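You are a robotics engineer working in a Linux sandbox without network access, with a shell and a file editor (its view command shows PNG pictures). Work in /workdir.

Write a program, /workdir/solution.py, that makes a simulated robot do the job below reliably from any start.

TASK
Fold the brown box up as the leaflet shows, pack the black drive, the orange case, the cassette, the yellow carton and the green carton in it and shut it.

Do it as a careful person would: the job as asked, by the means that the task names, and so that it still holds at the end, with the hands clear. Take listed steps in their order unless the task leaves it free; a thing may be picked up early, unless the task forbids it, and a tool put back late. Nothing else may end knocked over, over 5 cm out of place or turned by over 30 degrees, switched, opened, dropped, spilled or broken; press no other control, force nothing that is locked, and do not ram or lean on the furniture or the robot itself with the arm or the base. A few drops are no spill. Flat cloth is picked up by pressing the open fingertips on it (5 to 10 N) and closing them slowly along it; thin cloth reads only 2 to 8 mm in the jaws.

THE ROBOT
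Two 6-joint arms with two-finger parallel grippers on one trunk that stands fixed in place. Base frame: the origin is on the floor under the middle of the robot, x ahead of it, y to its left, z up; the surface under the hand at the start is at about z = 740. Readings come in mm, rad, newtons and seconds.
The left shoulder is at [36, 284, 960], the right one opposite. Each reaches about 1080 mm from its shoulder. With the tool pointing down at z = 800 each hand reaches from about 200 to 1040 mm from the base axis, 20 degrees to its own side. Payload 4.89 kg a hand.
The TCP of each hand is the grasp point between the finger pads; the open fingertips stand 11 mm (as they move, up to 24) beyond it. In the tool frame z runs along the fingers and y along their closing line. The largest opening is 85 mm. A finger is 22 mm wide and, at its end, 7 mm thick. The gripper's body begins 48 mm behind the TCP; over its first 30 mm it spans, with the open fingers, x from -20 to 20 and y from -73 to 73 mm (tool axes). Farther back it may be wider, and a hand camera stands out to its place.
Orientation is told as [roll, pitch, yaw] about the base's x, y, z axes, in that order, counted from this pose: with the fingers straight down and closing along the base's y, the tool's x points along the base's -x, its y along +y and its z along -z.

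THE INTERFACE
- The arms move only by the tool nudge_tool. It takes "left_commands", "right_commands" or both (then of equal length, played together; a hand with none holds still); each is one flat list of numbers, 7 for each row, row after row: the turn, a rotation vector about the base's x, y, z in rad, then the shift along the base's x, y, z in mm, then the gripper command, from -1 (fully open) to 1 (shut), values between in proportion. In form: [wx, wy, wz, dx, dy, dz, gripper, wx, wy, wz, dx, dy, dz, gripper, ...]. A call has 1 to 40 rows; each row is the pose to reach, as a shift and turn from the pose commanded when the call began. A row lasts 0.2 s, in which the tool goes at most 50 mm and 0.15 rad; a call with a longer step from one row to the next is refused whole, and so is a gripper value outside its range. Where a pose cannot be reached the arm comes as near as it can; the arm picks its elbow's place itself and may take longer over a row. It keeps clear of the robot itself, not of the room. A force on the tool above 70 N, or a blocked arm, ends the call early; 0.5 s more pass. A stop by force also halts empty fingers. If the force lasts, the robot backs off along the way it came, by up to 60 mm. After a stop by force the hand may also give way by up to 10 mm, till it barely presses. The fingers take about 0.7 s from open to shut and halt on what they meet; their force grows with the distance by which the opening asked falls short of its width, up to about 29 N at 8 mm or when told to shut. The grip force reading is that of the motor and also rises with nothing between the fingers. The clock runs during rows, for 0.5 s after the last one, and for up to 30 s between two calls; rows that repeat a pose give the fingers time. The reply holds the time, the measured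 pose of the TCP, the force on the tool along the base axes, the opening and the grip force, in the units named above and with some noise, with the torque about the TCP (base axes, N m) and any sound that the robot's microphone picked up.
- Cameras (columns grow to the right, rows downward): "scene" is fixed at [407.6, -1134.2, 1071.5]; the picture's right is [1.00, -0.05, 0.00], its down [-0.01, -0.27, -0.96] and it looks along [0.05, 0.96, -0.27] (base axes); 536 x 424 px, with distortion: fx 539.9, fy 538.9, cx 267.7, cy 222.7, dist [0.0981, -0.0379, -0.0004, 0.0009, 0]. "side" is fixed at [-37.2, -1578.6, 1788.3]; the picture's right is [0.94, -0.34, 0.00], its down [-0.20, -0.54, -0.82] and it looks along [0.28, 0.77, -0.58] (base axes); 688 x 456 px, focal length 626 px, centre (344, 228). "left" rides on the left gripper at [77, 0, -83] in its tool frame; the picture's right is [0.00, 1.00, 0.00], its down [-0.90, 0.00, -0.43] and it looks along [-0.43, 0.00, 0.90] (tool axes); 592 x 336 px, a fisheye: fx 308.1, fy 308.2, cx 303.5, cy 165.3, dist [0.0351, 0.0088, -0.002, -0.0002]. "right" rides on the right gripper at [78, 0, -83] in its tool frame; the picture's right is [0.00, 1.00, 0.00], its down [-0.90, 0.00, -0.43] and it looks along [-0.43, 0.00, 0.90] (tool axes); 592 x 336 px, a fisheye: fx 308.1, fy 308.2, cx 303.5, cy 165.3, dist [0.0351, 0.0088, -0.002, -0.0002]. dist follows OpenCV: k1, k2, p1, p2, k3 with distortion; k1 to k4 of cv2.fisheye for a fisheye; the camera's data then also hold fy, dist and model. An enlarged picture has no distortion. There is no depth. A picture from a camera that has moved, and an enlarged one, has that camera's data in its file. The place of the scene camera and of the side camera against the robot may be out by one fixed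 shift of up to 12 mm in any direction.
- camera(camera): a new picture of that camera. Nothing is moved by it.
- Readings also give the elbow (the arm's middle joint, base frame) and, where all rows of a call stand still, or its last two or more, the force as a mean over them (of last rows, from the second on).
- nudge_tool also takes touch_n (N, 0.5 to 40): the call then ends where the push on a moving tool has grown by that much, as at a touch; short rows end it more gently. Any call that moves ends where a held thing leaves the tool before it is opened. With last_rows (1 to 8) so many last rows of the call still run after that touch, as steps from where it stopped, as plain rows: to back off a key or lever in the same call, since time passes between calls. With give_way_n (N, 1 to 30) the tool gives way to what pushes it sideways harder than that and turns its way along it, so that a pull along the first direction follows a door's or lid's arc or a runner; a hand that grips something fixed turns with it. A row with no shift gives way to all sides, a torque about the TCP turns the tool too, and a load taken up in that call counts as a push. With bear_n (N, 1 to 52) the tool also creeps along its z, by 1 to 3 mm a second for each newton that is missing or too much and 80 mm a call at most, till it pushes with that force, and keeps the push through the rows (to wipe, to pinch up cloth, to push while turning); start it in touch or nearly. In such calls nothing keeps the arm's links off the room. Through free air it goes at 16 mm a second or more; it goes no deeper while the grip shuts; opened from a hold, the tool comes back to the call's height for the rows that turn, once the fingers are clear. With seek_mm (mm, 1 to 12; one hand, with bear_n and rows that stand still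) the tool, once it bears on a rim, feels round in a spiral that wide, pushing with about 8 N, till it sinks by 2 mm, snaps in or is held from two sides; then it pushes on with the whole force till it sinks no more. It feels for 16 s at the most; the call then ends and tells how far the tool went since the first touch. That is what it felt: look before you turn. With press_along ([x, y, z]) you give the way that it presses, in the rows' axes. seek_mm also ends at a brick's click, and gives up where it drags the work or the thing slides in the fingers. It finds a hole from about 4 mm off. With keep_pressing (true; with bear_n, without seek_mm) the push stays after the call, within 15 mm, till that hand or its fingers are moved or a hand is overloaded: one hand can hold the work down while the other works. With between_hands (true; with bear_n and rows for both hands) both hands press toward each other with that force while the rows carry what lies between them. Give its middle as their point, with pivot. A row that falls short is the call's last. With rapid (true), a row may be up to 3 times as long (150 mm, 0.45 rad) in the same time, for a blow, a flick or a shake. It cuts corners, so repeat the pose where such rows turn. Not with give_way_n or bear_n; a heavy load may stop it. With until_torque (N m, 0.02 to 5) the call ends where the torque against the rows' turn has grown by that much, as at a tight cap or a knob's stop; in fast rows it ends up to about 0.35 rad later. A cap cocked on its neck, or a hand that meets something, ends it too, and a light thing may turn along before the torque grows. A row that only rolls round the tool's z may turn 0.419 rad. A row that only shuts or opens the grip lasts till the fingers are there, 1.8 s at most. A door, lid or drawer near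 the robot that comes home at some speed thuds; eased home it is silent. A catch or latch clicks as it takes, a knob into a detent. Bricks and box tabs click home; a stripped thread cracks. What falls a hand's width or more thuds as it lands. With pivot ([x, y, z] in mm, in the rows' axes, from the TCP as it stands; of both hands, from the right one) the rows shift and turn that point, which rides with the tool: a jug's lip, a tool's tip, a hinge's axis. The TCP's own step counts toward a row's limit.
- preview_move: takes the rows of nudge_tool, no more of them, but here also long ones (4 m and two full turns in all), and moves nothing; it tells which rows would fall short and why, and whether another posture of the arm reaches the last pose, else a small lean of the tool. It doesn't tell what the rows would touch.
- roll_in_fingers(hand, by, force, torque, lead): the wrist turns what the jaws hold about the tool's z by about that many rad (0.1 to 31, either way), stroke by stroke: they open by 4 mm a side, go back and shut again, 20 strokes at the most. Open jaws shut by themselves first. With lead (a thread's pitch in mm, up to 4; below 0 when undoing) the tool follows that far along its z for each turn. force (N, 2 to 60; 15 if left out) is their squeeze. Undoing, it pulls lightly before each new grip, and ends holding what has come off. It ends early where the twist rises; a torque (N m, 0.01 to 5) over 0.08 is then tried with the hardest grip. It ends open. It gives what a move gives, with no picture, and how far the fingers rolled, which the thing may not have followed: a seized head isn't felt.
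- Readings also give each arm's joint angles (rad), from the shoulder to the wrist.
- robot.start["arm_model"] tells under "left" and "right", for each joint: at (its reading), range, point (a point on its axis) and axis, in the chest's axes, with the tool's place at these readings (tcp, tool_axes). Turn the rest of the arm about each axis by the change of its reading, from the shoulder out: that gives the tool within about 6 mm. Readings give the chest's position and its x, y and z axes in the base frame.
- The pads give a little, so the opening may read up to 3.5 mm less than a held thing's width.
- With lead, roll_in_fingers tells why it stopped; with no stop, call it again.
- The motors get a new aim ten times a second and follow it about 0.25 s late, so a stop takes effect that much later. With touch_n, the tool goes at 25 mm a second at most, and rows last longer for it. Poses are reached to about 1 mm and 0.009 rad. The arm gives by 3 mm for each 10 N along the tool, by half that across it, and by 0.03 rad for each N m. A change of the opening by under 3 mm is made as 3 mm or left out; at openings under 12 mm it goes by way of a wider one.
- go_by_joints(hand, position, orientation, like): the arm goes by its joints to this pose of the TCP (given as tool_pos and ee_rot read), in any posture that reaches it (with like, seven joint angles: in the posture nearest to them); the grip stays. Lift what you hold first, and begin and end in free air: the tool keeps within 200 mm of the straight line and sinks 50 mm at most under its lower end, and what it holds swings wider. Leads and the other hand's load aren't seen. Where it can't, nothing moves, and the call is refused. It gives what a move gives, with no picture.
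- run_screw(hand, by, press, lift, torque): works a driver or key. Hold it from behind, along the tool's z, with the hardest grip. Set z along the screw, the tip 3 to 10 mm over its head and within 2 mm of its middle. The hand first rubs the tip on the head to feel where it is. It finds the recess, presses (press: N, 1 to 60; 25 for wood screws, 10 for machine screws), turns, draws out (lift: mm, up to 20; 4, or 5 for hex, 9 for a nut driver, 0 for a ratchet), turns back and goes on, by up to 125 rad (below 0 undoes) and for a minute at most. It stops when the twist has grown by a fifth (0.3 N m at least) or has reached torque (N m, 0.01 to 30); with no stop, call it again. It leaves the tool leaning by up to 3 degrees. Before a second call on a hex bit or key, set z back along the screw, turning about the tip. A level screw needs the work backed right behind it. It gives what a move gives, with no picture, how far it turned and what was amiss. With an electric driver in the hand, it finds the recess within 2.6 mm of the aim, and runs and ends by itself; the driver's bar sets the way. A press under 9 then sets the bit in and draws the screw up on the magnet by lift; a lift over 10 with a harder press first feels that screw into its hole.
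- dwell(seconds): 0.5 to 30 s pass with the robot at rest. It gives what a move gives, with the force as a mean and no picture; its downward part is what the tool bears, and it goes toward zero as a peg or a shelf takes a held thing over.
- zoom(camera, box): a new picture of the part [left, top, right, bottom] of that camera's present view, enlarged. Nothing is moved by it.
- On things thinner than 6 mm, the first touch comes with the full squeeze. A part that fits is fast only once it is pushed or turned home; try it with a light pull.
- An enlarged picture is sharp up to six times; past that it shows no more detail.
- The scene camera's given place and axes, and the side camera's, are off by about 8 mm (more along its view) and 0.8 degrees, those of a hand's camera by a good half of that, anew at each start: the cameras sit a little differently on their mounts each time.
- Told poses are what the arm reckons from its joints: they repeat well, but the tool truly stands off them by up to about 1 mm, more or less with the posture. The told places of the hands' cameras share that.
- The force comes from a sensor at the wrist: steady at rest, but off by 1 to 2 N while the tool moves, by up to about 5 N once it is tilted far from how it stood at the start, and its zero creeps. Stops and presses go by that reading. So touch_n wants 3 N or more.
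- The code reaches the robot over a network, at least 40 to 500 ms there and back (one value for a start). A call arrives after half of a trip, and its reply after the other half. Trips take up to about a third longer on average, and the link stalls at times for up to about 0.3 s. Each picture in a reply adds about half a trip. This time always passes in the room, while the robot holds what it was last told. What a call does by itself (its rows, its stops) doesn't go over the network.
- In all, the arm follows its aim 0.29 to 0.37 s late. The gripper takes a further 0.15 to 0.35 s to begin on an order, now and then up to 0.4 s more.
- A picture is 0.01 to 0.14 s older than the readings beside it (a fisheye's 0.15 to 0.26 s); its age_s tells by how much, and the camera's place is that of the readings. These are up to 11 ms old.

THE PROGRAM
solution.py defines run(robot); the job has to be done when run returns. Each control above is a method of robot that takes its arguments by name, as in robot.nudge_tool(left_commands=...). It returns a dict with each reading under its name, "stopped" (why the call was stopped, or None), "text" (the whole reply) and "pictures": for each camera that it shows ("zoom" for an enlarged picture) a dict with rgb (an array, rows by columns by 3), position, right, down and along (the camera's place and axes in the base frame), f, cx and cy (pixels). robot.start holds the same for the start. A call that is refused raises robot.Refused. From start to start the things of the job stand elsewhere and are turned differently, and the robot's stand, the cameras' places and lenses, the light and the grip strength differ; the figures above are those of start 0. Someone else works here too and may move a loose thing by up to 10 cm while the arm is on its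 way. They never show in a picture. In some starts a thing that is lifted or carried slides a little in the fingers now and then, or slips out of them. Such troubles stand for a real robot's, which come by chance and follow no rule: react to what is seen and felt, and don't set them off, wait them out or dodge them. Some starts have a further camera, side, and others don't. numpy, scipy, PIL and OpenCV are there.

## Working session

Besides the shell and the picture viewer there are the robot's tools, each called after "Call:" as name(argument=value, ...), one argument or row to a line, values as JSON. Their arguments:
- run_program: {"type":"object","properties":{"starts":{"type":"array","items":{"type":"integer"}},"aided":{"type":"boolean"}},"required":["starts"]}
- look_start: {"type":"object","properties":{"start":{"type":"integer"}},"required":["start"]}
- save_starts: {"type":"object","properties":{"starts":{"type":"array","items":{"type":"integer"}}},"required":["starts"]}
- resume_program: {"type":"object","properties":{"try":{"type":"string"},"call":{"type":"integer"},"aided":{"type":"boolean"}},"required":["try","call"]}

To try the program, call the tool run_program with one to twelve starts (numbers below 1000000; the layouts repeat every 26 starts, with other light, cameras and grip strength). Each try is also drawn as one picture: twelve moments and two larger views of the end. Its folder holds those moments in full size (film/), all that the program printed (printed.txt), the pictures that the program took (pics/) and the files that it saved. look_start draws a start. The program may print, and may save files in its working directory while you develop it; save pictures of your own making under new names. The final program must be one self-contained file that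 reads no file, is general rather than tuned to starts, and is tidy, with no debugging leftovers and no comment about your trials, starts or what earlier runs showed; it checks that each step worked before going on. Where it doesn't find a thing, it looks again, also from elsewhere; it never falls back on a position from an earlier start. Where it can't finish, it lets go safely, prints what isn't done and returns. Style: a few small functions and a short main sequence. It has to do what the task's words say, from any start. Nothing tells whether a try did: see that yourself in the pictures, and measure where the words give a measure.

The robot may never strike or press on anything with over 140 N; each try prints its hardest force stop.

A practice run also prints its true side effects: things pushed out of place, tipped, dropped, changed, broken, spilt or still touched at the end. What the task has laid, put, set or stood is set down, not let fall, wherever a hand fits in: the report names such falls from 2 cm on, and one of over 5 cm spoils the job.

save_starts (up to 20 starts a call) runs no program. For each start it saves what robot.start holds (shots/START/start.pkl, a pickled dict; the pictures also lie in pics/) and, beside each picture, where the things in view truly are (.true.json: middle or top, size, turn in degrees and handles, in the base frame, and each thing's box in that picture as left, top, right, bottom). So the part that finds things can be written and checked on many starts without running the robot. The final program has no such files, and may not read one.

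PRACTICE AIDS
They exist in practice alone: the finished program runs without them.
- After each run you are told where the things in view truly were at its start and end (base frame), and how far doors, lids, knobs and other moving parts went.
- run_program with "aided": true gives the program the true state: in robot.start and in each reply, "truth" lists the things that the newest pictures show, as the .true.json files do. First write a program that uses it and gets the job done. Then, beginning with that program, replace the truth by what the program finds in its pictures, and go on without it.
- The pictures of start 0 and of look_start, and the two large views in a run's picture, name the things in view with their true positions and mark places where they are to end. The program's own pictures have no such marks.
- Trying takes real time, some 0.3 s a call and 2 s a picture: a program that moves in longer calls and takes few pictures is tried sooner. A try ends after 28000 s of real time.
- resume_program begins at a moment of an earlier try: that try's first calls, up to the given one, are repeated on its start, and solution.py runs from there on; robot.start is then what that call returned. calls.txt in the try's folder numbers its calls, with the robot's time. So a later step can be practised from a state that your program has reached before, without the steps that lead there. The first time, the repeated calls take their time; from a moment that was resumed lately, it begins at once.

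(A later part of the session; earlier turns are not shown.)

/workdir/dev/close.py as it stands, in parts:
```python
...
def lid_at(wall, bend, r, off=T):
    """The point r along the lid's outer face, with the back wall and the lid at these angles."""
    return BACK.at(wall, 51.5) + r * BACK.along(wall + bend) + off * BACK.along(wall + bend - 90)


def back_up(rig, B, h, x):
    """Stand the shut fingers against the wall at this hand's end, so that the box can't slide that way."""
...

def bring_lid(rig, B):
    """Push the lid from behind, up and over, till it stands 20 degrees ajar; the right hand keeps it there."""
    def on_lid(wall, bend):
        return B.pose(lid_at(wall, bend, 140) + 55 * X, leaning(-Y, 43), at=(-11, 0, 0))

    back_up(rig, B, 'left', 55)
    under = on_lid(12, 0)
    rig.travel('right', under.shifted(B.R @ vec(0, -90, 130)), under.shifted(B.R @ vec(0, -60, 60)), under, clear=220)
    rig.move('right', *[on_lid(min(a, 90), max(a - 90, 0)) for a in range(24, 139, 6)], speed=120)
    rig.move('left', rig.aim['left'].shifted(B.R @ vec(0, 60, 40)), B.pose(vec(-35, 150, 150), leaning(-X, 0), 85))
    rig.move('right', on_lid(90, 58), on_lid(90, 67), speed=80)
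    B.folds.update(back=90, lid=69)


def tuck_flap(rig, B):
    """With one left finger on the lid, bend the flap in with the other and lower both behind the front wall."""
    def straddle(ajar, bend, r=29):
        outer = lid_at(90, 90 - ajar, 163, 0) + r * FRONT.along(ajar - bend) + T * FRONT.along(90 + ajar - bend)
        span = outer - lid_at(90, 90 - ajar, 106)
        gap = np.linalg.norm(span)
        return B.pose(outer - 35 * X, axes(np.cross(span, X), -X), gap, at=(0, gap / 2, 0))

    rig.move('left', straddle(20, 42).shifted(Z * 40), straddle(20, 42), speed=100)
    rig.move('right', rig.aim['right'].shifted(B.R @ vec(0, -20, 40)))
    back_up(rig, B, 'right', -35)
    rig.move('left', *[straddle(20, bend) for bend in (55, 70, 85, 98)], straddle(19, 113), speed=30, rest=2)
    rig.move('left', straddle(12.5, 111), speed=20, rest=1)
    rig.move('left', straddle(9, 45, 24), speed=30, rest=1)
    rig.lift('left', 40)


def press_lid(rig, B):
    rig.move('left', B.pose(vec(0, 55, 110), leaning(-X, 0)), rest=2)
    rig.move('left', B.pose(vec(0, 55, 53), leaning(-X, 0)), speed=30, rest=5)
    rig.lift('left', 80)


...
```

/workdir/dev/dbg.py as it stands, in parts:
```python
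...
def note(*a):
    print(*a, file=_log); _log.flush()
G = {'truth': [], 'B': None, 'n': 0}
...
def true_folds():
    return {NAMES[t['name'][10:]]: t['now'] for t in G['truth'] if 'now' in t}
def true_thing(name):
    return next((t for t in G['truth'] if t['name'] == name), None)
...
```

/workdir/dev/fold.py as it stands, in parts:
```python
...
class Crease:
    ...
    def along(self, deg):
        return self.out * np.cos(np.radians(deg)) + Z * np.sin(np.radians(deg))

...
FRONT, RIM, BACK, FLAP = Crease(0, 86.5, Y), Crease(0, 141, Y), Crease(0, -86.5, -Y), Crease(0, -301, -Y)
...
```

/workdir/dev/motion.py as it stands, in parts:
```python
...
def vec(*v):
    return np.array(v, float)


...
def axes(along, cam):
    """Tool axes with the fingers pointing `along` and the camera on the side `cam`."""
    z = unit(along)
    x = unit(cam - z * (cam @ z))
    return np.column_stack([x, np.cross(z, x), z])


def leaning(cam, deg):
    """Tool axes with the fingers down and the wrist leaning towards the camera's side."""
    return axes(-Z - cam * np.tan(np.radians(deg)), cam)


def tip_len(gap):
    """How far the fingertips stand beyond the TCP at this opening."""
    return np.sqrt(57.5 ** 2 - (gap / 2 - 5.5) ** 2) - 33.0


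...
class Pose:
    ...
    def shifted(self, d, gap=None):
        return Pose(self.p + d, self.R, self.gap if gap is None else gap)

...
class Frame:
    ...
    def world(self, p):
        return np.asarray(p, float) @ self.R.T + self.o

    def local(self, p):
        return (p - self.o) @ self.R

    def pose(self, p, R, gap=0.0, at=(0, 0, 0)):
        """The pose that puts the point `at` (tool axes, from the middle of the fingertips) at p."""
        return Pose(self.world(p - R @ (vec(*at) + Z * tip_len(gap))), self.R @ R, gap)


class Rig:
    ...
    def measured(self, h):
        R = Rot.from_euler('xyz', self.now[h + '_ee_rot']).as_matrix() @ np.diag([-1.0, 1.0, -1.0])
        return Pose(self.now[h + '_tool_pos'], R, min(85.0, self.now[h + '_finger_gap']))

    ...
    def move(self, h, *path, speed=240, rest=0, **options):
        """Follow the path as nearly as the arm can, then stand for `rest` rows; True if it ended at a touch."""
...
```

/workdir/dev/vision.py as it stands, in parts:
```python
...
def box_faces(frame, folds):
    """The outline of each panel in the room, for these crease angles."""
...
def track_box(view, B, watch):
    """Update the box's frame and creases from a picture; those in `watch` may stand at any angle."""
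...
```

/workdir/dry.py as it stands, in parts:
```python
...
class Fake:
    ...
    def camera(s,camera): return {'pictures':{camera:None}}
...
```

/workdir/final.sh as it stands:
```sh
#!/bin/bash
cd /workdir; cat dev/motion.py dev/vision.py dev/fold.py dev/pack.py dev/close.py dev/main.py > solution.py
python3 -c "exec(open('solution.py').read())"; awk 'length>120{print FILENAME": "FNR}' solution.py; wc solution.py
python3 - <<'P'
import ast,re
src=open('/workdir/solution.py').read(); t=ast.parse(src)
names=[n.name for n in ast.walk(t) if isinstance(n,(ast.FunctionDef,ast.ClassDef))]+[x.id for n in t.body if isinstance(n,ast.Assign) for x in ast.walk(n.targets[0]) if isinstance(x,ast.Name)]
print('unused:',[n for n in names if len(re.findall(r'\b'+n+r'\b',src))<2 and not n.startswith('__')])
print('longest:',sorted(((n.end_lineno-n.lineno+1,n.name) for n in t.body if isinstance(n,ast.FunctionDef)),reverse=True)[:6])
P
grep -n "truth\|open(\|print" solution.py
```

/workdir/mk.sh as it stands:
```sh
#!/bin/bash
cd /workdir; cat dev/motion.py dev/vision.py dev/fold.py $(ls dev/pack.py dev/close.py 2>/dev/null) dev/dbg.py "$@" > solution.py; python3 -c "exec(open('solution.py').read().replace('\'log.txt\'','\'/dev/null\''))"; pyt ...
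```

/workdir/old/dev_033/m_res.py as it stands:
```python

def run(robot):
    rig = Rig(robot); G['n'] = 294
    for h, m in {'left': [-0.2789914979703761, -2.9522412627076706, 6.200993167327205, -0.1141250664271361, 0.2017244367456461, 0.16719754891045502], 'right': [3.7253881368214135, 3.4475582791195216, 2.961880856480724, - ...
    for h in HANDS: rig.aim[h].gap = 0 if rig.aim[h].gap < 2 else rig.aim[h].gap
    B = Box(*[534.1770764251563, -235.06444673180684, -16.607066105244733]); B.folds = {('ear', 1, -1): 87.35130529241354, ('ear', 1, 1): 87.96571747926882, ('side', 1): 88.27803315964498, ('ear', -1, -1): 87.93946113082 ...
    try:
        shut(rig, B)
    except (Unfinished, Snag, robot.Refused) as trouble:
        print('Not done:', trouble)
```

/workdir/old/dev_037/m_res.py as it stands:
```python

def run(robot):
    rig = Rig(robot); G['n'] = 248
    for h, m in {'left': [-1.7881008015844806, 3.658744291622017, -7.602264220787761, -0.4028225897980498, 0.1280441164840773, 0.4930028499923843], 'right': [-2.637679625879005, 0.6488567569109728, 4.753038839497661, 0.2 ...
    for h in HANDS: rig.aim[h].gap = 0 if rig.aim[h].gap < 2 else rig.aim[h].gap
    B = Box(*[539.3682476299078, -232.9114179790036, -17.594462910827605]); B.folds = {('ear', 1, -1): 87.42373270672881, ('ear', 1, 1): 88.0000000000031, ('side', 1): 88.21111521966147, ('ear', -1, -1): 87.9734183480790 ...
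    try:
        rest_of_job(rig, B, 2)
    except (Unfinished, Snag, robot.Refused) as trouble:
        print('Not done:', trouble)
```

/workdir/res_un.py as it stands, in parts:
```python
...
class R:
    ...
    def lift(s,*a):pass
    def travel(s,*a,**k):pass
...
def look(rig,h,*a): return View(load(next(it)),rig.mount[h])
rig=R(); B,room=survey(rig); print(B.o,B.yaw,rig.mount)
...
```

```bash
cd /workdir && cut -c1-230 runs/039_start115/log.txt; for r in runs/034_start*; do grep -h "tuck_flap\|press_lid" $r/log.txt | sed -n '4,9p' | cut -c1-110; echo; done | head -40
```

```text
#294 740s back_up L [ 55.3 109.6  35.8] F[1.  0.3 1.4] g0 e++=90 ri=92 fr=90 in=87 s+=90 e-+=90 s-=90 e+-=88 fl=47
#295 741s back_up L [55.3 97.8 34.5] F[1.2 0.9 0.7] g0 
#296 745s bring_lid R [  54.8 -282.1   32.1] F[-0.  -1.4  1.6] g0 w+=91
#297 750s bring_lid R [ 54.7   8.6 140. ] F[-0.2 -2.1  1.6] g0 li=48
#298 754s bring_lid L [-34.7 149.7 150.2] F[0.3 0.1 0.2] g85 
#299 756s bring_lid R [ 55.2  33.7 101.6] F[-0.8 -1.3  2.1] g0 li=69
#300 758s run L [-20.2 119.6 137.6] F[-0.2 -0.1  0.7] g0 
  SEE#301 0.99 [] at [ 521.6 -102.6] -3.2 err [-1.4  0.4 -0.2] e+-=88/90 e++=88/90 s+=88/90 e--=88/nan e-+=88/nan s-=90/nan ri=90/92 in=90/87 fr=89/90 w+=90/91 w-=89/nan fl=47/47 li=70/70 ba=91/nan
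#302 761s tuck_flap L [-35.1  53.   95.3] F[-0.3 -0.2 -0.1] g82 w-=89
#303 762s tuck_flap R [ 55.3  14.1 140.9] F[-0.2  0.2  1.1] g0 
#304 765s back_up R [ -35.1 -109.6   35. ] F[-0.6 -0.2  1.1] g0 e--=90 ba=90
#305 766s back_up R [-35.1 -98.2  35.5] F[-1.4 -0.7  1.5] g0 
#306 770s tuck_flap L [-34.7  41.1  83. ] F[0.7 4.2 2. ] g56 fl=106 ba=88 li=74
#307 772s tuck_flap L [-34.5  43.4  68.6] F[1.  3.5 2. ] g56 li=80
#308 774s tuck_flap L [-34.5  53.8  74.6] F[-1.4 -2.7 11.6] g79 fl=89
#309 776s tuck_flap L [-34.9  56.  108.5] F[ 0.3  0.3 -0.3] g78 
#310 778s press_lid L [  0.2  55.5 109.4] F[0.4 0.2 0.1] g0 
    STOP stopped in row 11 (left hand): the force on the tool passed its limit at 82 N (the readings are from after the stop); the commanded pose is now the me
#311 781s press_lid L [ 1.7 54.9 89.7] F[1.  0.1 5.7] g0 
#325 750s tuck_flap L [-35.2  44.7  68. ] F[-0.2  3.6  0.6] g54 li=81
#326 752s tuck_flap L [-35.2  56.6  69.6] F[0.1 0.1 1.8] g78 fl=92
#327 753s tuck_flap L [-35.1  57.  108.9] F[ 0.7  0.2 -0.5] g77 
#328 755s press_lid L [ -0.2  55.  109.5] F[ 0.5  0.4 -0.1] g0 
#329 759s press_lid L [ 0.  55.6 53. ] F[0.4 0.7 0.6] g0 fl=87 li=93
#330 760s press_lid L [ -0.2  54.7 132.8] F[0.5 0.1 0. ] g0 

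#323 703s tuck_flap L [-34.5  43.7  68.3] F[-1.   4.3  2.3] g56 li=81
#324 705s tuck_flap L [-34.5  55.8  69.1] F[-0.  -1.4  1.8] g78 fl=92
#325 706s tuck_flap L [-34.3  55.9 107.7] F[0.6 0.5 0.2] g78 
#326 708s press_lid L [ -0.6  54.9 109.7] F[ 0.  -0.1  0. ] g0 
#327 712s press_lid L [-0.4 54.9 53.3] F[0.7 0.  0.8] g0 fl=87 li=93
#328 713s press_lid L [ -0.4  54.9 133. ] F[ 0.8 -0.1 -0.4] g0 

#310 651s tuck_flap L [-34.7  44.2  69.1] F[-0.8  3.8  0.4] g56 li=79
#311 653s tuck_flap L [-34.8  56.4  68.8] F[-0.4 -0.3  0.6] g77 fl=92 ba=87 li=83
#312 654s tuck_flap L [-34.6  56.4 108.4] F[ 0.   0.  -0.8] g77 
#313 656s press_lid L [ -0.6  55.2 110.3] F[-0.4  0.1  0.1] g0 
#314 660s press_lid L [-0.1 55.2 53.4] F[0.  0.7 1.4] g0 fl=87 li=92
#315 661s press_lid L [  0.1  54.9 133.3] F[-0.3  0.6  0.1] g0 

#337 747s tuck_flap L [-34.9  43.1  69. ] F[1.8 4.  2.7] g56 fl=102 li=81
#338 750s tuck_flap L [-34.8  55.6  68.7] F[ 2.3 -2.2  3. ] g78 fl=92
#339 751s tuck_flap L [-35.2  56.1 107.5] F[ 0.9 -0.8  0.6] g77 
#340 752s press_lid L [  0.4  54.8 110.8] F[ 1.4 -0.7  0.7] g0 
#341 756s press_lid L [ 0.3 54.7 53.7] F[ 0.8 -1.   1.6] g0 ri=88 fl=86 li=92
#342 758s press_lid L [  0.7  54.8 133.5] F[ 1.6 -1.4  0.8] g0 

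#317 833s tuck_flap L [-34.7  43.7  68.1] F[0.5 2.5 0.4] g56 li=82
#318 836s tuck_flap L [-35.5  56.9  68.9] F[-0.3 -2.   1.6] g77 fl=92
#319 837s tuck_flap L [-35.7  56.2 107.9] F[ 0.1 -0.2 -1.3] g77 
#320 839s press_lid L [  0.6  55.3 110.6] F[-0.4  0.3 -1.1] g0 
#321 843s press_lid L [ 0.8 55.1 53.2] F[-0.3  0.1 -0.2] g0 fl=87 li=93
#322 845s press_lid L [  0.6  55.5 133.7] F[-0.6 -0.1 -1. ] g0 

#345 753s tuck_flap L [-35.1  44.6  68.9] F[1.3 1.5 0.9] g58 fl=100 li=81
#346 755s tuck_flap L [-34.6  56.   69.2] F[ 0.9 -1.8  2.7] g78 fl=92
#347 756s tuck_flap L [-35.   56.8 108.6] F[ 1.4 -0.5  0.3] g77 
#348 758s press_lid L [ -0.3  54.7 109.7] F[0.5 0.  0.6] g0 
#349 762s press_lid L [ 0.  54.7 52.7] F[0.8 0.3 1.6] g0 fl=87 li=93
```

```bash
cd /workdir && cat > dev/m_x.py <<'E'
def state(rig, B, tag):
    f = true_folds(); t = true_thing('brown box lid flap'); b = true_thing('brown box')
    TB = Frame(*b['centre'][:2], b['yaw'] % 360 - 180)
    m = rig.measured('left')
    tip = TB.local(m.p + m.R[:, 2] * tip_len(m.gap) + m.R[:, 1] * m.gap / 2)
    full = {k: f.get(k, G.setdefault('lastf', {}).get(k, 90)) for k in ('back', 'lid', 'flap', 'front', 'rim', 'inner')}; G['lastf'] = full
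    edge = box_faces(Frame(0, 0, 0, 0), full)[6]
    edge = edge[np.argmax(np.linalg.norm(edge[:, 1:] - edge[0, 1:], axis=1))]
    note('   STATE', tag, {k: round(v, 1) for k, v in f.items() if isinstance(k, str)}, 'flap mid', TB.local(vec(*t['centre'])) if t else None, 'edge', edge[1:], 'tip', tip, 'box', B.local(TB.o))
def test(rig, B):
    def straddle(ajar, bend, r=29):
        outer = lid_at(90, 90 - ajar, 163, 0) + r * FRONT.along(ajar - bend) + T * FRONT.along(90 + ajar - bend)
        span = outer - lid_at(90, 90 - ajar, 106)
        gap = np.linalg.norm(span)
        return B.pose(outer - 35 * X, axes(np.cross(span, X), -X), gap, at=(0, gap / 2, 0))
    bring_lid(rig, B); track_box(look(rig, 'left', B.world((-70, 120, 260)), B.R @ -X, 12), B, ())
    rig.move('left', straddle(20, 42).shifted(Z * 40), straddle(20, 42), speed=100); state(rig, B, 'on')
    rig.move('right', rig.aim['right'].shifted(B.R @ vec(0, -20, 40))); state(rig, B, 'right off')
    back_up(rig, B, 'right', -35); state(rig, B, 'backed')
    rig.move('left', *[straddle(20, bend) for bend in (55, 70, 85, 98)], straddle(19, 113), speed=30, rest=2); state(rig, B, 'bent')
    for a in ((17, 112), (15, 112), (12.5, 111), (11, 108, 25), (9, 104, 20), (7, 100, 15)):
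        rig.move('left', straddle(*a), speed=20, rest=1); state(rig, B, a)
    rig.robot.camera(camera='side'); rig.robot.camera(camera='left')
    rig.move('left', straddle(6, 45, 15), speed=30, rest=1); state(rig, B, 'open')
    rig.lift('left', 40); state(rig, B, 'up')
    press_lid(rig, B); state(rig, B, 'pressed')
E
python3 res_un.py 038_start115 292 341_left "521.7,-102.4,-3.5" "test(rig, B)" >/dev/null; ./mk.sh dev/m_x.py dev/m_res.py
```

```text
(no output)
```

Call:
resume_program(
  try="038_start115",
  call=292,
  aided=true,
)

```text
start 115: the program ran to its end; ended at 793 s after 27 calls; force stops 0; side effects: none; picture: runs/040_start115/film.png
truly, at the start (base frame, mm): brown box middle [533.0, -100.0, 741.0], turned 173.0 degrees; black drive middle [556.0, 277.0, 752.0], turned -82.0 degrees; brown box inside top [533.0, -102.0, 743.0], turned 173.0 degrees; orange case middle [576.0, 197.0, 752.0], turned -90.0 degrees; cassette middle [426.0, 187.0, 752.0], turned -83.0 degrees; yellow carton middle [418.0, 269.0, 757.0], turned -89.0 degrees; green carton middle [500.0, 212.0, 757.0], turned 7.0 degrees; brown box front wall middle [546.0, 11.0, 741.0], turned to -0.0 degrees (shut 90.0, open 0.0); red audio lead middle [661.0, 418.0, 746.0]; blue audio lead middle [661.0, 462.0, 746.0]; green audio lead middle [661.0, 374.0, 746.0]; brown box wall top middle [550.0, 40.0, 741.0], turned to -0.0 degrees (shut 90.0, open 0.0); brown box left side middle [655.0, -114.0, 741.0], turned to 0.0 degrees (shut 90.0, open 0.0); yellow audio lead middle [661.0, 506.0, 746.0]; brown box left front ear middle [668.0, -3.0, 741.0], turned to -0.0 degrees (shut 90.0, open 0.0); audio lead tray middle [700.0, 438.0, 745.0],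 turned -90.0 degrees
truly, at the end (base frame, mm): brown box middle [523.0, -101.0, 741.0], turned 177.0 degrees; brown box right back ear middle [450.0, -180.0, 767.0], turned to 89.4 degrees (shut 90.0, open 0.0); brown box back wall middle [518.0, -188.0, 767.0], turned to 87.5 degrees (shut 90.0, open 0.0); brown box lid middle [523.0, -108.0, 792.0], turned to 92.7 degrees (shut 90.0, open 0.0); brown box wall top middle [528.0, -17.0, 792.0], turned to 91.6 degrees (shut 90.0, open 0.0); brown box right lid wing middle [431.0, -99.0, 772.0], turned to 89.0 degrees (shut 90.0, open 0.0); brown box lid flap middle [528.0, -26.0, 771.0], turned to 87.0 degrees (shut 90.0, open 0.0); brown box right side middle [427.0, -95.0, 767.0], turned to 89.5 degrees (shut 90.0, open 0.0); brown box inner wall middle [528.0, -21.0, 767.0], turned to 87.6 degrees (shut 90.0, open 0.0); brown box front wall middle [529.0, -14.0, 767.0], turned to 89.4 degrees (shut 90.0, open 0.0); brown box right front ear middle [461.0, -13.0, 767.0], turned to 89.6 degrees (shut 90.0, open 0.0); brown box left lid wing middle [615.0, -110.0, 772.0], turned to 90.3 degrees (shut 90.0, open 0.0); brown box left side middle [620.0, -107.0, 767.0], turned to 89.6 degrees (shut 90.0, open 0.0); box leaflet middle [785.0, -270.0, 873.0], turned -89.0 degrees; rushes tray middle [492.0, 231.0, 745.0], turned -85.0 degrees; black power lead middle [661.0, -570.0, 746.0]
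truly, parts that move: brown box front wall turns from 90 (shut) to 0 (open) degrees: -0 at the start, -0 to 89.5 on the way, 89.4 at the end; brown box wall top turns from 90 (shut) to 0 (open) degrees: -0 at the start, -0 to 92.5 on the way, 91.6 at the end; brown box left side turns from 90 (shut) to 0 (open) degrees: 0 at the start, 0 to 89.6 on the way, 89.6 at the end; brown box left front ear turns from 90 (shut) to 0 (open) degrees: -0 at the start, -0 to -0 on the way, -0 at the end; brown box inner wall turns from 90 (shut) to 0 (open) degrees: 86.7 at the start, 86.7 to 87.6 on the way, 87.6 at the end; brown box lid flap turns from 90 (shut) to 0 (open) degrees: 47.4 at the start, 47.2 to 108.4 on the way, 87 at the end; brown box left back ear turns from 90 (shut) to 0 (open) degrees: 87.8 at the start, 87.8 to 90.1 on the way, 89.4 at the end; brown box right side turns from 90 (shut) to 0 (open) degrees: 89.6 at the start, 89.5 to 89.6 on the way, 89.5 at the end
```

```bash
cd /workdir && cut -c1-250 runs/040_start115/log.txt | tail -n +9
```

```text
#302 761s test L [-34.7  53.1  95.3] F[-0.1  0.4  0.4] g82 
   STATE on {'flap': 47.2, 'lid': 69.5, 'rim': 92.1, 'inner': 87.1, 'front': 89.4} flap mid [-0.5 85.1 99. ] edge [104.1  90.9] tip [-36.   94.7  99.6] box [ 1.6 -0.6  0. ]
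#303 762s test R [ 55.8  13.4 141.2] F[-0.1  0.5  0.8] g0 
   STATE right off {'flap': 47.2, 'rim': 92.1, 'lid': 68.6, 'inner': 87.1, 'front': 89.4} flap mid [ -0.4  84.1 102. ] edge [103.5  93.9] tip [-36.3  94.7  99.8] box [ 1.6 -0.6  0. ]
#304 765s back_up R [ -35.2 -109.9   35.7] F[-0.7  0.6  1.6] g0 e--=90
#305 767s back_up R [-34.8 -98.8  35.7] F[-2.2 -1.4  0.8] g0 
   STATE backed {'flap': 47.2, 'back': 90.5, 'rim': 92.1, 'lid': 68.3, 'inner': 87.1, 'front': 89.4} flap mid [ -0.5  85.1 102. ] edge [104.1  93.2] tip [-36.3  94.2  99.7] box [ 1.6 -0.6  0. ]
#306 770s test L [-34.6  40.7  83.6] F[1.4 4.1 2.2] g56 fl=107 li=73
   STATE bent {'flap': 106.7, 'back': 88.2, 'lid': 72.7, 'rim': 92.1, 'inner': 87.1, 'front': 89.4} flap mid [ 0.5 67.1 85. ] edge [67.7 63.7] tip [-36.   68.5  77.7] box [ 1.6 -0.6  0. ]
#307 772s test L [-34.5  41.6  78.5] F[1.1 3.7 1.9] g56 
   STATE (17, 112) {'flap': 107.8, 'back': 88.3, 'rim': 92.1, 'lid': 74.8, 'inner': 87.1, 'front': 89.4} flap mid [ 0.4 68.1 79. ] edge [67.3 57.8] tip [-35.9  69.3  71.8] box [ 1.6 -0.6  0. ]
#308 773s test L [-34.7  42.3  74.1] F[1.  3.5 1.5] g56 li=76
   STATE (15, 112) {'flap': 108.4, 'back': 88.5, 'rim': 92.1, 'lid': 76.5, 'inner': 87.1, 'front': 89.4} flap mid [ 0.4 68.1 74. ] edge [67.1 52.6] tip [-36.2  69.7  66.4] box [ 1.6 -0.6  0. ]
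#309 775s test L [-34.7  43.2  68.5] F[0.6 2.4 1.5] g56 
   STATE (12.5, 111) {'flap': 108.3, 'back': 88.6, 'rim': 92.1, 'lid': 78.7, 'inner': 87.1, 'front': 89.4} flap mid [ 0.4 69.1 67. ] edge [67.1 46.4] tip [-36.1  70.2  59.7] box [ 1.6 -0.6  0. ]
#310 776s test L [-34.8  44.6  67.8] F[-0.4  2.7  2.6] g56 
   STATE (11, 108, 25) {'flap': 104.8, 'back': 88.6, 'rim': 92.1, 'lid': 78.9, 'inner': 87.1, 'front': 89.4} flap mid [ 0.3 71.1 66. ] edge [69.7 45.7] tip [-36.3  72.3  60.1] box [ 1.6 -0.6  0. ]
#311 779s test L [-34.5  46.1  65. ] F[1.3 2.8 1. ] g58 fl=100 li=81
   STATE (9, 104, 20) {'flap': 100.2, 'back': 89.1, 'rim': 92.0, 'lid': 80.8, 'inner': 87.1, 'front': 89.4} flap mid [ 0.2 73.1 60. ] edge [73.1 39. ] tip [-36.   75.2  58.6] box [ 1.6 -0.6  0. ]
#312 780s test L [-34.3  47.2  63.7] F[1.1 2.5 3.1] g59 fl=96
   STATE (7, 100, 15) {'flap': 95.6, 'back': 89.2, 'rim': 92.0, 'lid': 82.1, 'inner': 87.2, 'front': 89.4} flap mid [ 0.1 75.1 56. ] edge [76.2 35.1] tip [-35.8  77.   58.8] box [ 1.6 -0.6  0. ]
#315 784s test L [-34.5  53.   64.2] F[-0.  -1.2  2. ] g70 e-+=90 li=84
   STATE open {'flap': 93.8, 'back': 88.9, 'rim': 92.0, 'inner': 87.2, 'lid': 83.7, 'front': 89.4} flap mid [ 1.  76.2 52. ] edge [76.8 31.5] tip [-35.9  87.7  62.2] box [1.5 0.4 0. ]
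#316 785s test L [-35.1  53.2 103.8] F[ 0.6 -0.3  0.4] g70 ba=88 fl=93
   STATE up {'back': 87.9, 'flap': 92.6, 'rim': 92.0, 'lid': 84.6, 'inner': 87.2, 'front': 89.4} flap mid [ 1.1 74.2 53. ] edge [76.8 31.8] tip [-36.5  86.7 101.8] box [1.5 1.4 0. ]
#317 787s press_lid L [  0.3  55.  109.7] F[ 0.1  0.  -0. ] g0 
#318 791s press_lid L [ 0.4 54.9 52.6] F[ 0.4 -0.1  1.2] g0 fl=87 li=93
#319 793s press_lid L [  0.3  55.2 132.6] F[ 0.4 -0.1 -0.4] g0 
   STATE pressed {'back': 87.5, 'lid': 92.7, 'rim': 91.6, 'flap': 87.0, 'inner': 87.6} flap mid [ 1.1 75.2 31. ] edge [76.3  9.8] tip [ -1.   53.8 132.6] box [1.5 1.4 0. ]
```

```bash
cd /workdir && python3 - <<'E'
p='dev/close.py'; s=open(p).read()
a=s.index('def bring_lid'); b=s.index('def tuck_flap')
s=s[:a]+'''def bring_lid(rig, B):
    """Push the lid from behind, up and over, till it stands 20 degrees ajar; the right hand keeps it there."""
    def on_lid(wall, bend, r=140):
        return B.pose(lid_at(wall, bend, r) + 55 * X, leaning(-Y, 43), at=(-11, 0, 0))

    if B.folds['lid'] < 20:
        start, *path = (on_lid(min(a, 90), max(a - 90, 0)) for a in range(12, 139, 6))
    else:  # a creased lid is pushed close to its hinge, or it bends before the back wall is up
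        start, *path = on_lid(30, 40, 15), on_lid(60, 45, 15), on_lid(90, 52, 20), on_lid(90, 65, 50)
    back_up(rig, B, 'left', 55)
    rig.travel('right', *(start.shifted(B.R @ vec(0, *d)) for d in ((-90, 130), (-60, 60), (0, 0))), clear=220)
    rig.move('right', *path, speed=120)
    rig.move('left', rig.aim['left'].shifted(B.R @ vec(0, 60, 40)), B.pose(vec(-35, 150, 150), leaning(-X, 0), 85))
    rig.move('right', on_lid(90, 67), speed=80)
    B.folds.update(back=90, lid=69)


'''+s[b:]
s=s.replace('''    rig.move('left', straddle(12.5, 111), speed=20, rest=1)
    rig.move('left', straddle(9, 45, 24), speed=30, rest=1)
''','''    rig.move('left', straddle(12.5, 111), straddle(9, 105, 20), straddle(7.5, 102, 16), speed=20, rest=1)
    rig.move('left', straddle(6.5, 45, 16), speed=30, rest=1)
''')
s=s.replace("speed=30, rest=5)\n    rig.lift('left', 80)","speed=25, rest=5, touch_n=15)\n    rig.lift('left', 80)")
open(p,'w').write(s)
E
cat > dev/m_x.py <<'E'
_tuck = tuck_flap
FAILS = ['old', 'skip']
def tuck_flap(rig, B):
    def straddle(ajar, bend, r=29):
        outer = lid_at(90, 90 - ajar, 163, 0) + r * FRONT.along(ajar - bend) + T * FRONT.along(90 + ajar - bend)
        span = outer - lid_at(90, 90 - ajar, 106)
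        gap = np.linalg.norm(span)
        return B.pose(outer - 35 * X, axes(np.cross(span, X), -X), gap, at=(0, gap / 2, 0))
    if not FAILS: return _tuck(rig, B)
    how = FAILS.pop(0); note('  FAIL', how)
    rig.move('left', straddle(20, 42).shifted(Z * 40), straddle(20, 42), speed=100)
    rig.move('right', rig.aim['right'].shifted(B.R @ vec(0, -20, 40)))
    back_up(rig, B, 'right', -35)
    if how == 'old':
        rig.move('left', *[straddle(20, bend) for bend in (55, 70, 85, 98)], straddle(19, 113), speed=30, rest=2)
        rig.move('left', straddle(12.5, 111), speed=20, rest=1)
        rig.move('left', straddle(9, 45, 24), speed=30, rest=1)
    else:
        rig.move('left', straddle(4, 42), speed=30, rest=5)
    rig.lift('left', 40)
E
python3 res_un.py 038_start115 292 341_left "521.7,-102.4,-3.5" "shut(rig, B)" >/dev/null; ./mk.sh dev/m_x.py dev/m_res.py
```

```text
(no output)
```

Call:
resume_program(
  try="038_start115",
  call=292,
  aided=true,
)

```text
start 115: the program ran to its end; ended at 922 s after 79 calls; force stops 0; side effects: none; picture: runs/041_start115/film.png
truly, at the start (base frame, mm): brown box middle [533.0, -100.0, 741.0], turned 173.0 degrees; black drive middle [556.0, 277.0, 752.0], turned -82.0 degrees; brown box inside top [533.0, -102.0, 743.0], turned 173.0 degrees; orange case middle [576.0, 197.0, 752.0], turned -90.0 degrees; cassette middle [426.0, 187.0, 752.0], turned -83.0 degrees; yellow carton middle [418.0, 269.0, 757.0], turned -89.0 degrees; green carton middle [500.0, 212.0, 757.0], turned 7.0 degrees; brown box front wall middle [546.0, 11.0, 741.0], turned to -0.0 degrees (shut 90.0, open 0.0); red audio lead middle [661.0, 418.0, 746.0]; blue audio lead middle [661.0, 462.0, 746.0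]; green audio lead middle [661.0, 374.0, 746.0]; brown box wall top middle [550.0, 40.0, 741.0], turned to -0.0 degrees (shut 90.0, open 0.0); brown box left side middle [655.0, -114.0, 741.0], turned to 0.0 degrees (shut 90.0, open 0.0); yellow audio lead middle [661.0, 506.0, 746.0]; brown box left front ear middle [668.0, -3.0, 741.0], turned to -0.0 degrees (shut 90.0, open 0.0); audio lead tray middle [700.0, 438.0, 745.0], turned -90.0 degrees
truly, at the end (base frame, mm): brown box middle [543.0, -58.0, 741.0], turned 179.0 degrees; black drive middle [498.0, -45.0, 751.0], turned -91.0 degrees; orange case middle [505.0, -104.0, 751.0], turned 179.0 degrees; cassette middle [585.0, -61.0, 751.0], turned -91.0 degrees; yellow carton middle [576.0, -112.0, 756.0], turned -91.0 degrees; green carton middle [577.0, -8.0, 756.0], turned -91.0 degrees; brown box back wall middle [541.0, -146.0, 767.0], turned to 87.5 degrees (shut 90.0, open 0.0); brown box lid middle [543.0, -66.0, 792.0], turned to 92.5 degrees (shut 90.0, open 0.0); brown box right back ear middle [473.0, -141.0, 767.0], turned to 89.4 degrees (shut 90.0, open 0.0); brown box left back ear middle [610.0, -143.0, 767.0], turned to 89.4 degrees (shut 90.0, open 0.0); brown box right lid wing middle [450.0, -61.0, 773.0], turned to 88.6 degrees (shut 90.0, open 0.0); brown box left lid wing middle [635.0, -64.0, 773.0], turned to 89.9 degrees (shut 90.0, open 0.0); brown box right side middle [446.0, -57.0, 767.0], turned to 89.5 degrees (shut 90.0, open 0.0); brown box left side middle [639.0, -60.0, 767.0], turned to 89.5 degrees (shut 90.0, open 0.0); brown box wall top middle [544.0, 25.0, 793.0], turned to 88.8 degrees (shut 90.0, open 0.0); box leaflet middle [785.0, -270.0, 873.0], turned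 -89.0 degrees
truly, parts that move: brown box front wall turns from 90 (shut) to 0 (open) degrees: -0 at the start, -0 to 90.4 on the way, 89.5 at the end; brown box wall top turns from 90 (shut) to 0 (open) degrees: -0 at the start, -0 to 92.5 on the way, 88.8 at the end; brown box left side turns from 90 (shut) to 0 (open) degrees: 0 at the start, 0 to 89.6 on the way, 89.5 at the end; brown box left front ear turns from 90 (shut) to 0 (open) degrees: -0 at the start, -0 to -0 on the way, -0 at the end; brown box inner wall turns from 90 (shut) to 0 (open) degrees: 86.7 at the start, 86.7 to 90.8 on the way, 90.8 at the end; brown box lid flap turns from 90 (shut) to 0 (open) degrees: 47.4 at the start, 47.1 to 106.4 on the way, 86.8 at the end; brown box left back ear turns from 90 (shut) to 0 (open) degrees: 87.8 at the start, 87.8 to 90.1 on the way, 89.4 at the end; brown box right side turns from 90 (shut) to 0 (open) degrees: 89.6 at the start, 89.5 to 89.6 on the way, 89.5 at the end
```

```bash
cd /workdir && cut -c1-200 runs/041_start115/log.txt | grep -v "park\|back_up" | sed 's/e[+-][+-]=[0-9a-z/]* //g; s/s[+-]=[0-9a-z/]* //g'
```

```text
#294 738s see L [ 19.5 109.1 217.7] F[-0.2 -0.   0.4] g0 ri=92 fl=47 fr=90 in=87 w-=89 w+=91
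  SEE#295 0.91 [] at [ 522.1 -101.9] -3.4 err [-0.   1.1 -0.4] ri=90/92 in=90/87 fr=88/90 w+=90/91 w-=89/89 fl=48/47 li=0/-0 ba=25/nan
#298 748s bring_lid R [  54.9 -282.8   32.1] F[-0.1 -0.3  1.2] g0 
#299 753s bring_lid R [ 54.5   7.9 140.4] F[ 0.2 -1.7  1.6] g0 li=47
#300 757s bring_lid L [-35.3 149.9 149.8] F[ 0.9  0.1 -0.1] g85 
#301 758s bring_lid R [ 54.6  33.8 101.9] F[0.4 0.1 2. ] g0 li=69 ba=90
#302 761s act L [-20.  119.1 138.2] F[-0.3 -0.1  0.8] g0 
  SEE#303 0.99 [] at [ 521.6 -102.5] -3.2 err [-1.4  0.4 -0.2] ri=90/92 in=90/87 fr=89/90 w+=90/91 w-=89/nan fl=47/47 li=71/69 ba=90/90
  FAIL old
#304 764s tuck_flap L [-34.   52.6  94.5] F[-0.5  0.5  0.4] g82 
#305 765s tuck_flap R [ 55.8  13.8 142. ] F[-0.2 -0.   1. ] g0 
#308 773s tuck_flap L [-34.4  40.9  83.3] F[1.2 4.4 1.7] g56 fl=105 li=73
#309 775s tuck_flap L [-34.5  43.6  68.5] F[0.3 3.  1.7] g56 li=79
#310 777s tuck_flap L [-34.3  52.7  74.7] F[-2.2 -3.8 14.2] g76 fl=90 ba=86 OFF 8
#311 780s tuck_flap L [-34.8  55.9 108.2] F[ 0.4 -0.5  0.2] g78 
#312 781s press_lid L [ -0.4  55.1 110.2] F[0.1 0.4 0.1] g0 
    STOP stopped in row 7 (left hand): the force on the tool changed by as much as was asked; the commanded pose now lies on the row's line, as far along as th
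#313 784s press_lid L [ 0.3 55.1 90.1] F[-0.4 -0.4  3.6] g0 
#314 785s press_lid L [ -0.2  55.3 169.6] F[0.1 0.  0.3] g0 
#315 787s act R [ -34.9 -138.8   35.8] F[-0.9  0.5  1.4] g0 
#318 796s closed R [   0.  -126.   239.3] F[-0.5  0.7  0.8] g0 
  SEE#319 0.95 ['li'] at [ 522.6 -102.1] -3.9 err [-0.2 -3.1  0.1] ri=90/nan in=90/nan fr=89/nan w+=90/91 w-=89/89 fl=88/89 li=79/79 ba=87/8
#321 802s see L [ 20.1 109.6 217.6] F[-0.1 -0.6  0.7] g0 
  SEE#322 0.83 ['ba', 'li'] at [522.9 -97.4] -3.7 err [-0.2  1.6  0.3] ri=90/92 in=90/87 fr=88/89 w+=90/91 w-=89/89 fl=58/89 li=105/79 ba=
#325 813s bring_lid R [  55.2 -145.6   34. ] F[-0.3  0.2  0.7] g0 
#326 815s bring_lid R [ 55.3 -49.9  68.9] F[ 0.2 -3.   3.6] g0 fl=59 li=73 ba=90
#327 819s bring_lid L [-34.7 149.3 150.1] F[0.3 0.3 0. ] g85 
#328 821s bring_lid R [ 54.7  34.  101.7] F[ 0.1 -0.8  1.4] g0 li=65
#329 823s act L [-19.8 119.7 137.3] F[-0.2 -0.4  0.5] g0 
  SEE#330 0.97 [] at [519.1 -76.2] 1.8 err [-0.9  0.8 -0.2] ri=90/91 in=90/89 fr=87/89 w+=90/91 w-=89/nan fl=57/59 li=67/66 ba=88/88
  FAIL skip
#331 826s tuck_flap L [-35.1  52.9  95.4] F[-0.8 -0.2  1.3] g82 li=72
#332 828s tuck_flap R [ 60.7 -13.2 141.4] F[ 0.1 -0.3  1.3] g0 
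#335 836s tuck_flap L [-34.7  59.4  54.6] F[ 0.1 -0.   2. ] g82 fl=49 ba=90 li=85
#336 838s tuck_flap L [-35.   59.3  93.9] F[ 0.7 -0.1  0.1] g82 fl=53 li=71
#337 840s press_lid L [  0.7  51.7 123.5] F[-2.6 -1.6  9.9] g70 fl=74 ba=84 li=58
    STOP stopped in row 4 (left hand): the force on the tool changed by as much as was asked; the commanded pose now lies on the row's line, as far along as th
#338 842s press_lid L [  1.4  51.1 122.9] F[-1.3 -2.   7.4] g68 fl=80
    STOP stopped in row 3 (left hand): the held thing left the tool; the commanded pose is now the measured one
#339 843s press_lid L [  0.6  53.  188.5] F[-0.1  0.1 -0.4] g0 fl=59 ba=67 li=52
#340 845s act R [ -35.2 -138.8   35.8] F[-0.9  0.6  1.2] g0 ba=51 li=50
#343 854s closed R [  -0.4 -126.   239.1] F[-0.3  0.9  1.4] g0 
  SEE#344 0.34 ['li'] at [519.1 -76.2] 1.8 err [-24.4 -14.4   2.8] ri=90/nan in=90/nan fr=87/nan w+=90/90 w-=89/89 fl=88/59 li=92/50 ba=88/5
#346 860s see L [ 19.9 110.3 217.5] F[-0.1 -0.5  0.4] g0 
  SEE#347 0.80 ['ba', 'li'] at [542.1 -59.5] -1.0 err [-1.   1.4  0. ] ri=90/91 in=90/89 fr=88/89 w+=89/90 w-=89/89 fl=58/59 li=49/50 ba=5
#350 872s bring_lid R [  54.3 -145.8   34. ] F[ 0.  -0.3  1.9] g0 
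#351 874s bring_lid R [ 55.  -50.4  69.1] F[-1.2 -1.7  2.3] g0 ri=90 in=89 li=72 ba=90
#352 878s bring_lid L [-35.2 149.7 150.9] F[ 0.3  0.  -0.5] g85 
#353 880s bring_lid R [ 55.   33.3 101.8] F[-0.7 -0.7  2.4] g0 ba=88
#354 882s act L [-20.6 120.  138.3] F[-0.3 -0.   0.6] g0 
  SEE#355 0.92 [] at [541.6 -60.5] -0.7 err [-1.3 -2.5  0.3] ri=90/90 in=90/90 fr=88/89 w+=89/90 w-=90/nan fl=57/59 li=71/73 ba=90/87
#356 886s tuck_flap L [-34.3  53.1  96. ] F[-0.4 -0.   0.8] g83 
#357 887s tuck_flap R [ 55.5  14.3 142. ] F[-0.6 -0.5  0.7] g0 
#360 894s tuck_flap L [-35.   41.4  85. ] F[1.2 3.8 1.6] g56 fl=105 li=75
#361 898s tuck_flap L [-34.7  47.3  64.7] F[0.5 1.2 1.9] g58 fl=96 li=84
#362 900s tuck_flap L [-34.3  54.2  66.3] F[0.1 0.2 2. ] g71 fl=92
#363 902s tuck_flap L [-34.5  54.5 105.4] F[ 0.1 -0.4 -0.2] g70 
#364 904s press_lid L [ -0.6  54.7 110.1] F[0.2 0.1 0. ] g0 
#365 908s press_lid L [-0.1 54.8 53.1] F[0.7 0.3 1.3] g0 fl=87 li=92
#366 910s press_lid L [  0.1  54.6 133.1] F[ 0.1  0.3 -0.5] g0 
#367 912s act R [ -35.6 -138.5   35.9] F[-0.4 -0.   1.2] g0 
#370 921s closed R [  -0.5 -125.5  239.3] F[-1.   0.6  1.1] g0 
  SEE#371 1.00 ['li'] at [542.1 -61.7] -0.9 err [-0.9 -3.7  0.1] ri=90/89 in=90/nan fr=89/nan w+=89/90 w-=90/89 fl=88/nan li=90/92 ba=88/88
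```

```bash
cd /workdir && ./final.sh
```

```text
  992  5705 42795 solution.py
unused: []
longest: [(30, 'fold_front'), (27, 'fold_back'), (23, 'fold_ears'), (22, 'silhouette'), (21, 'best_place'), (19, 'shut')]
988:        print(f'Stopped: {trouble}. Not done:', ', '.join(to_do))
```

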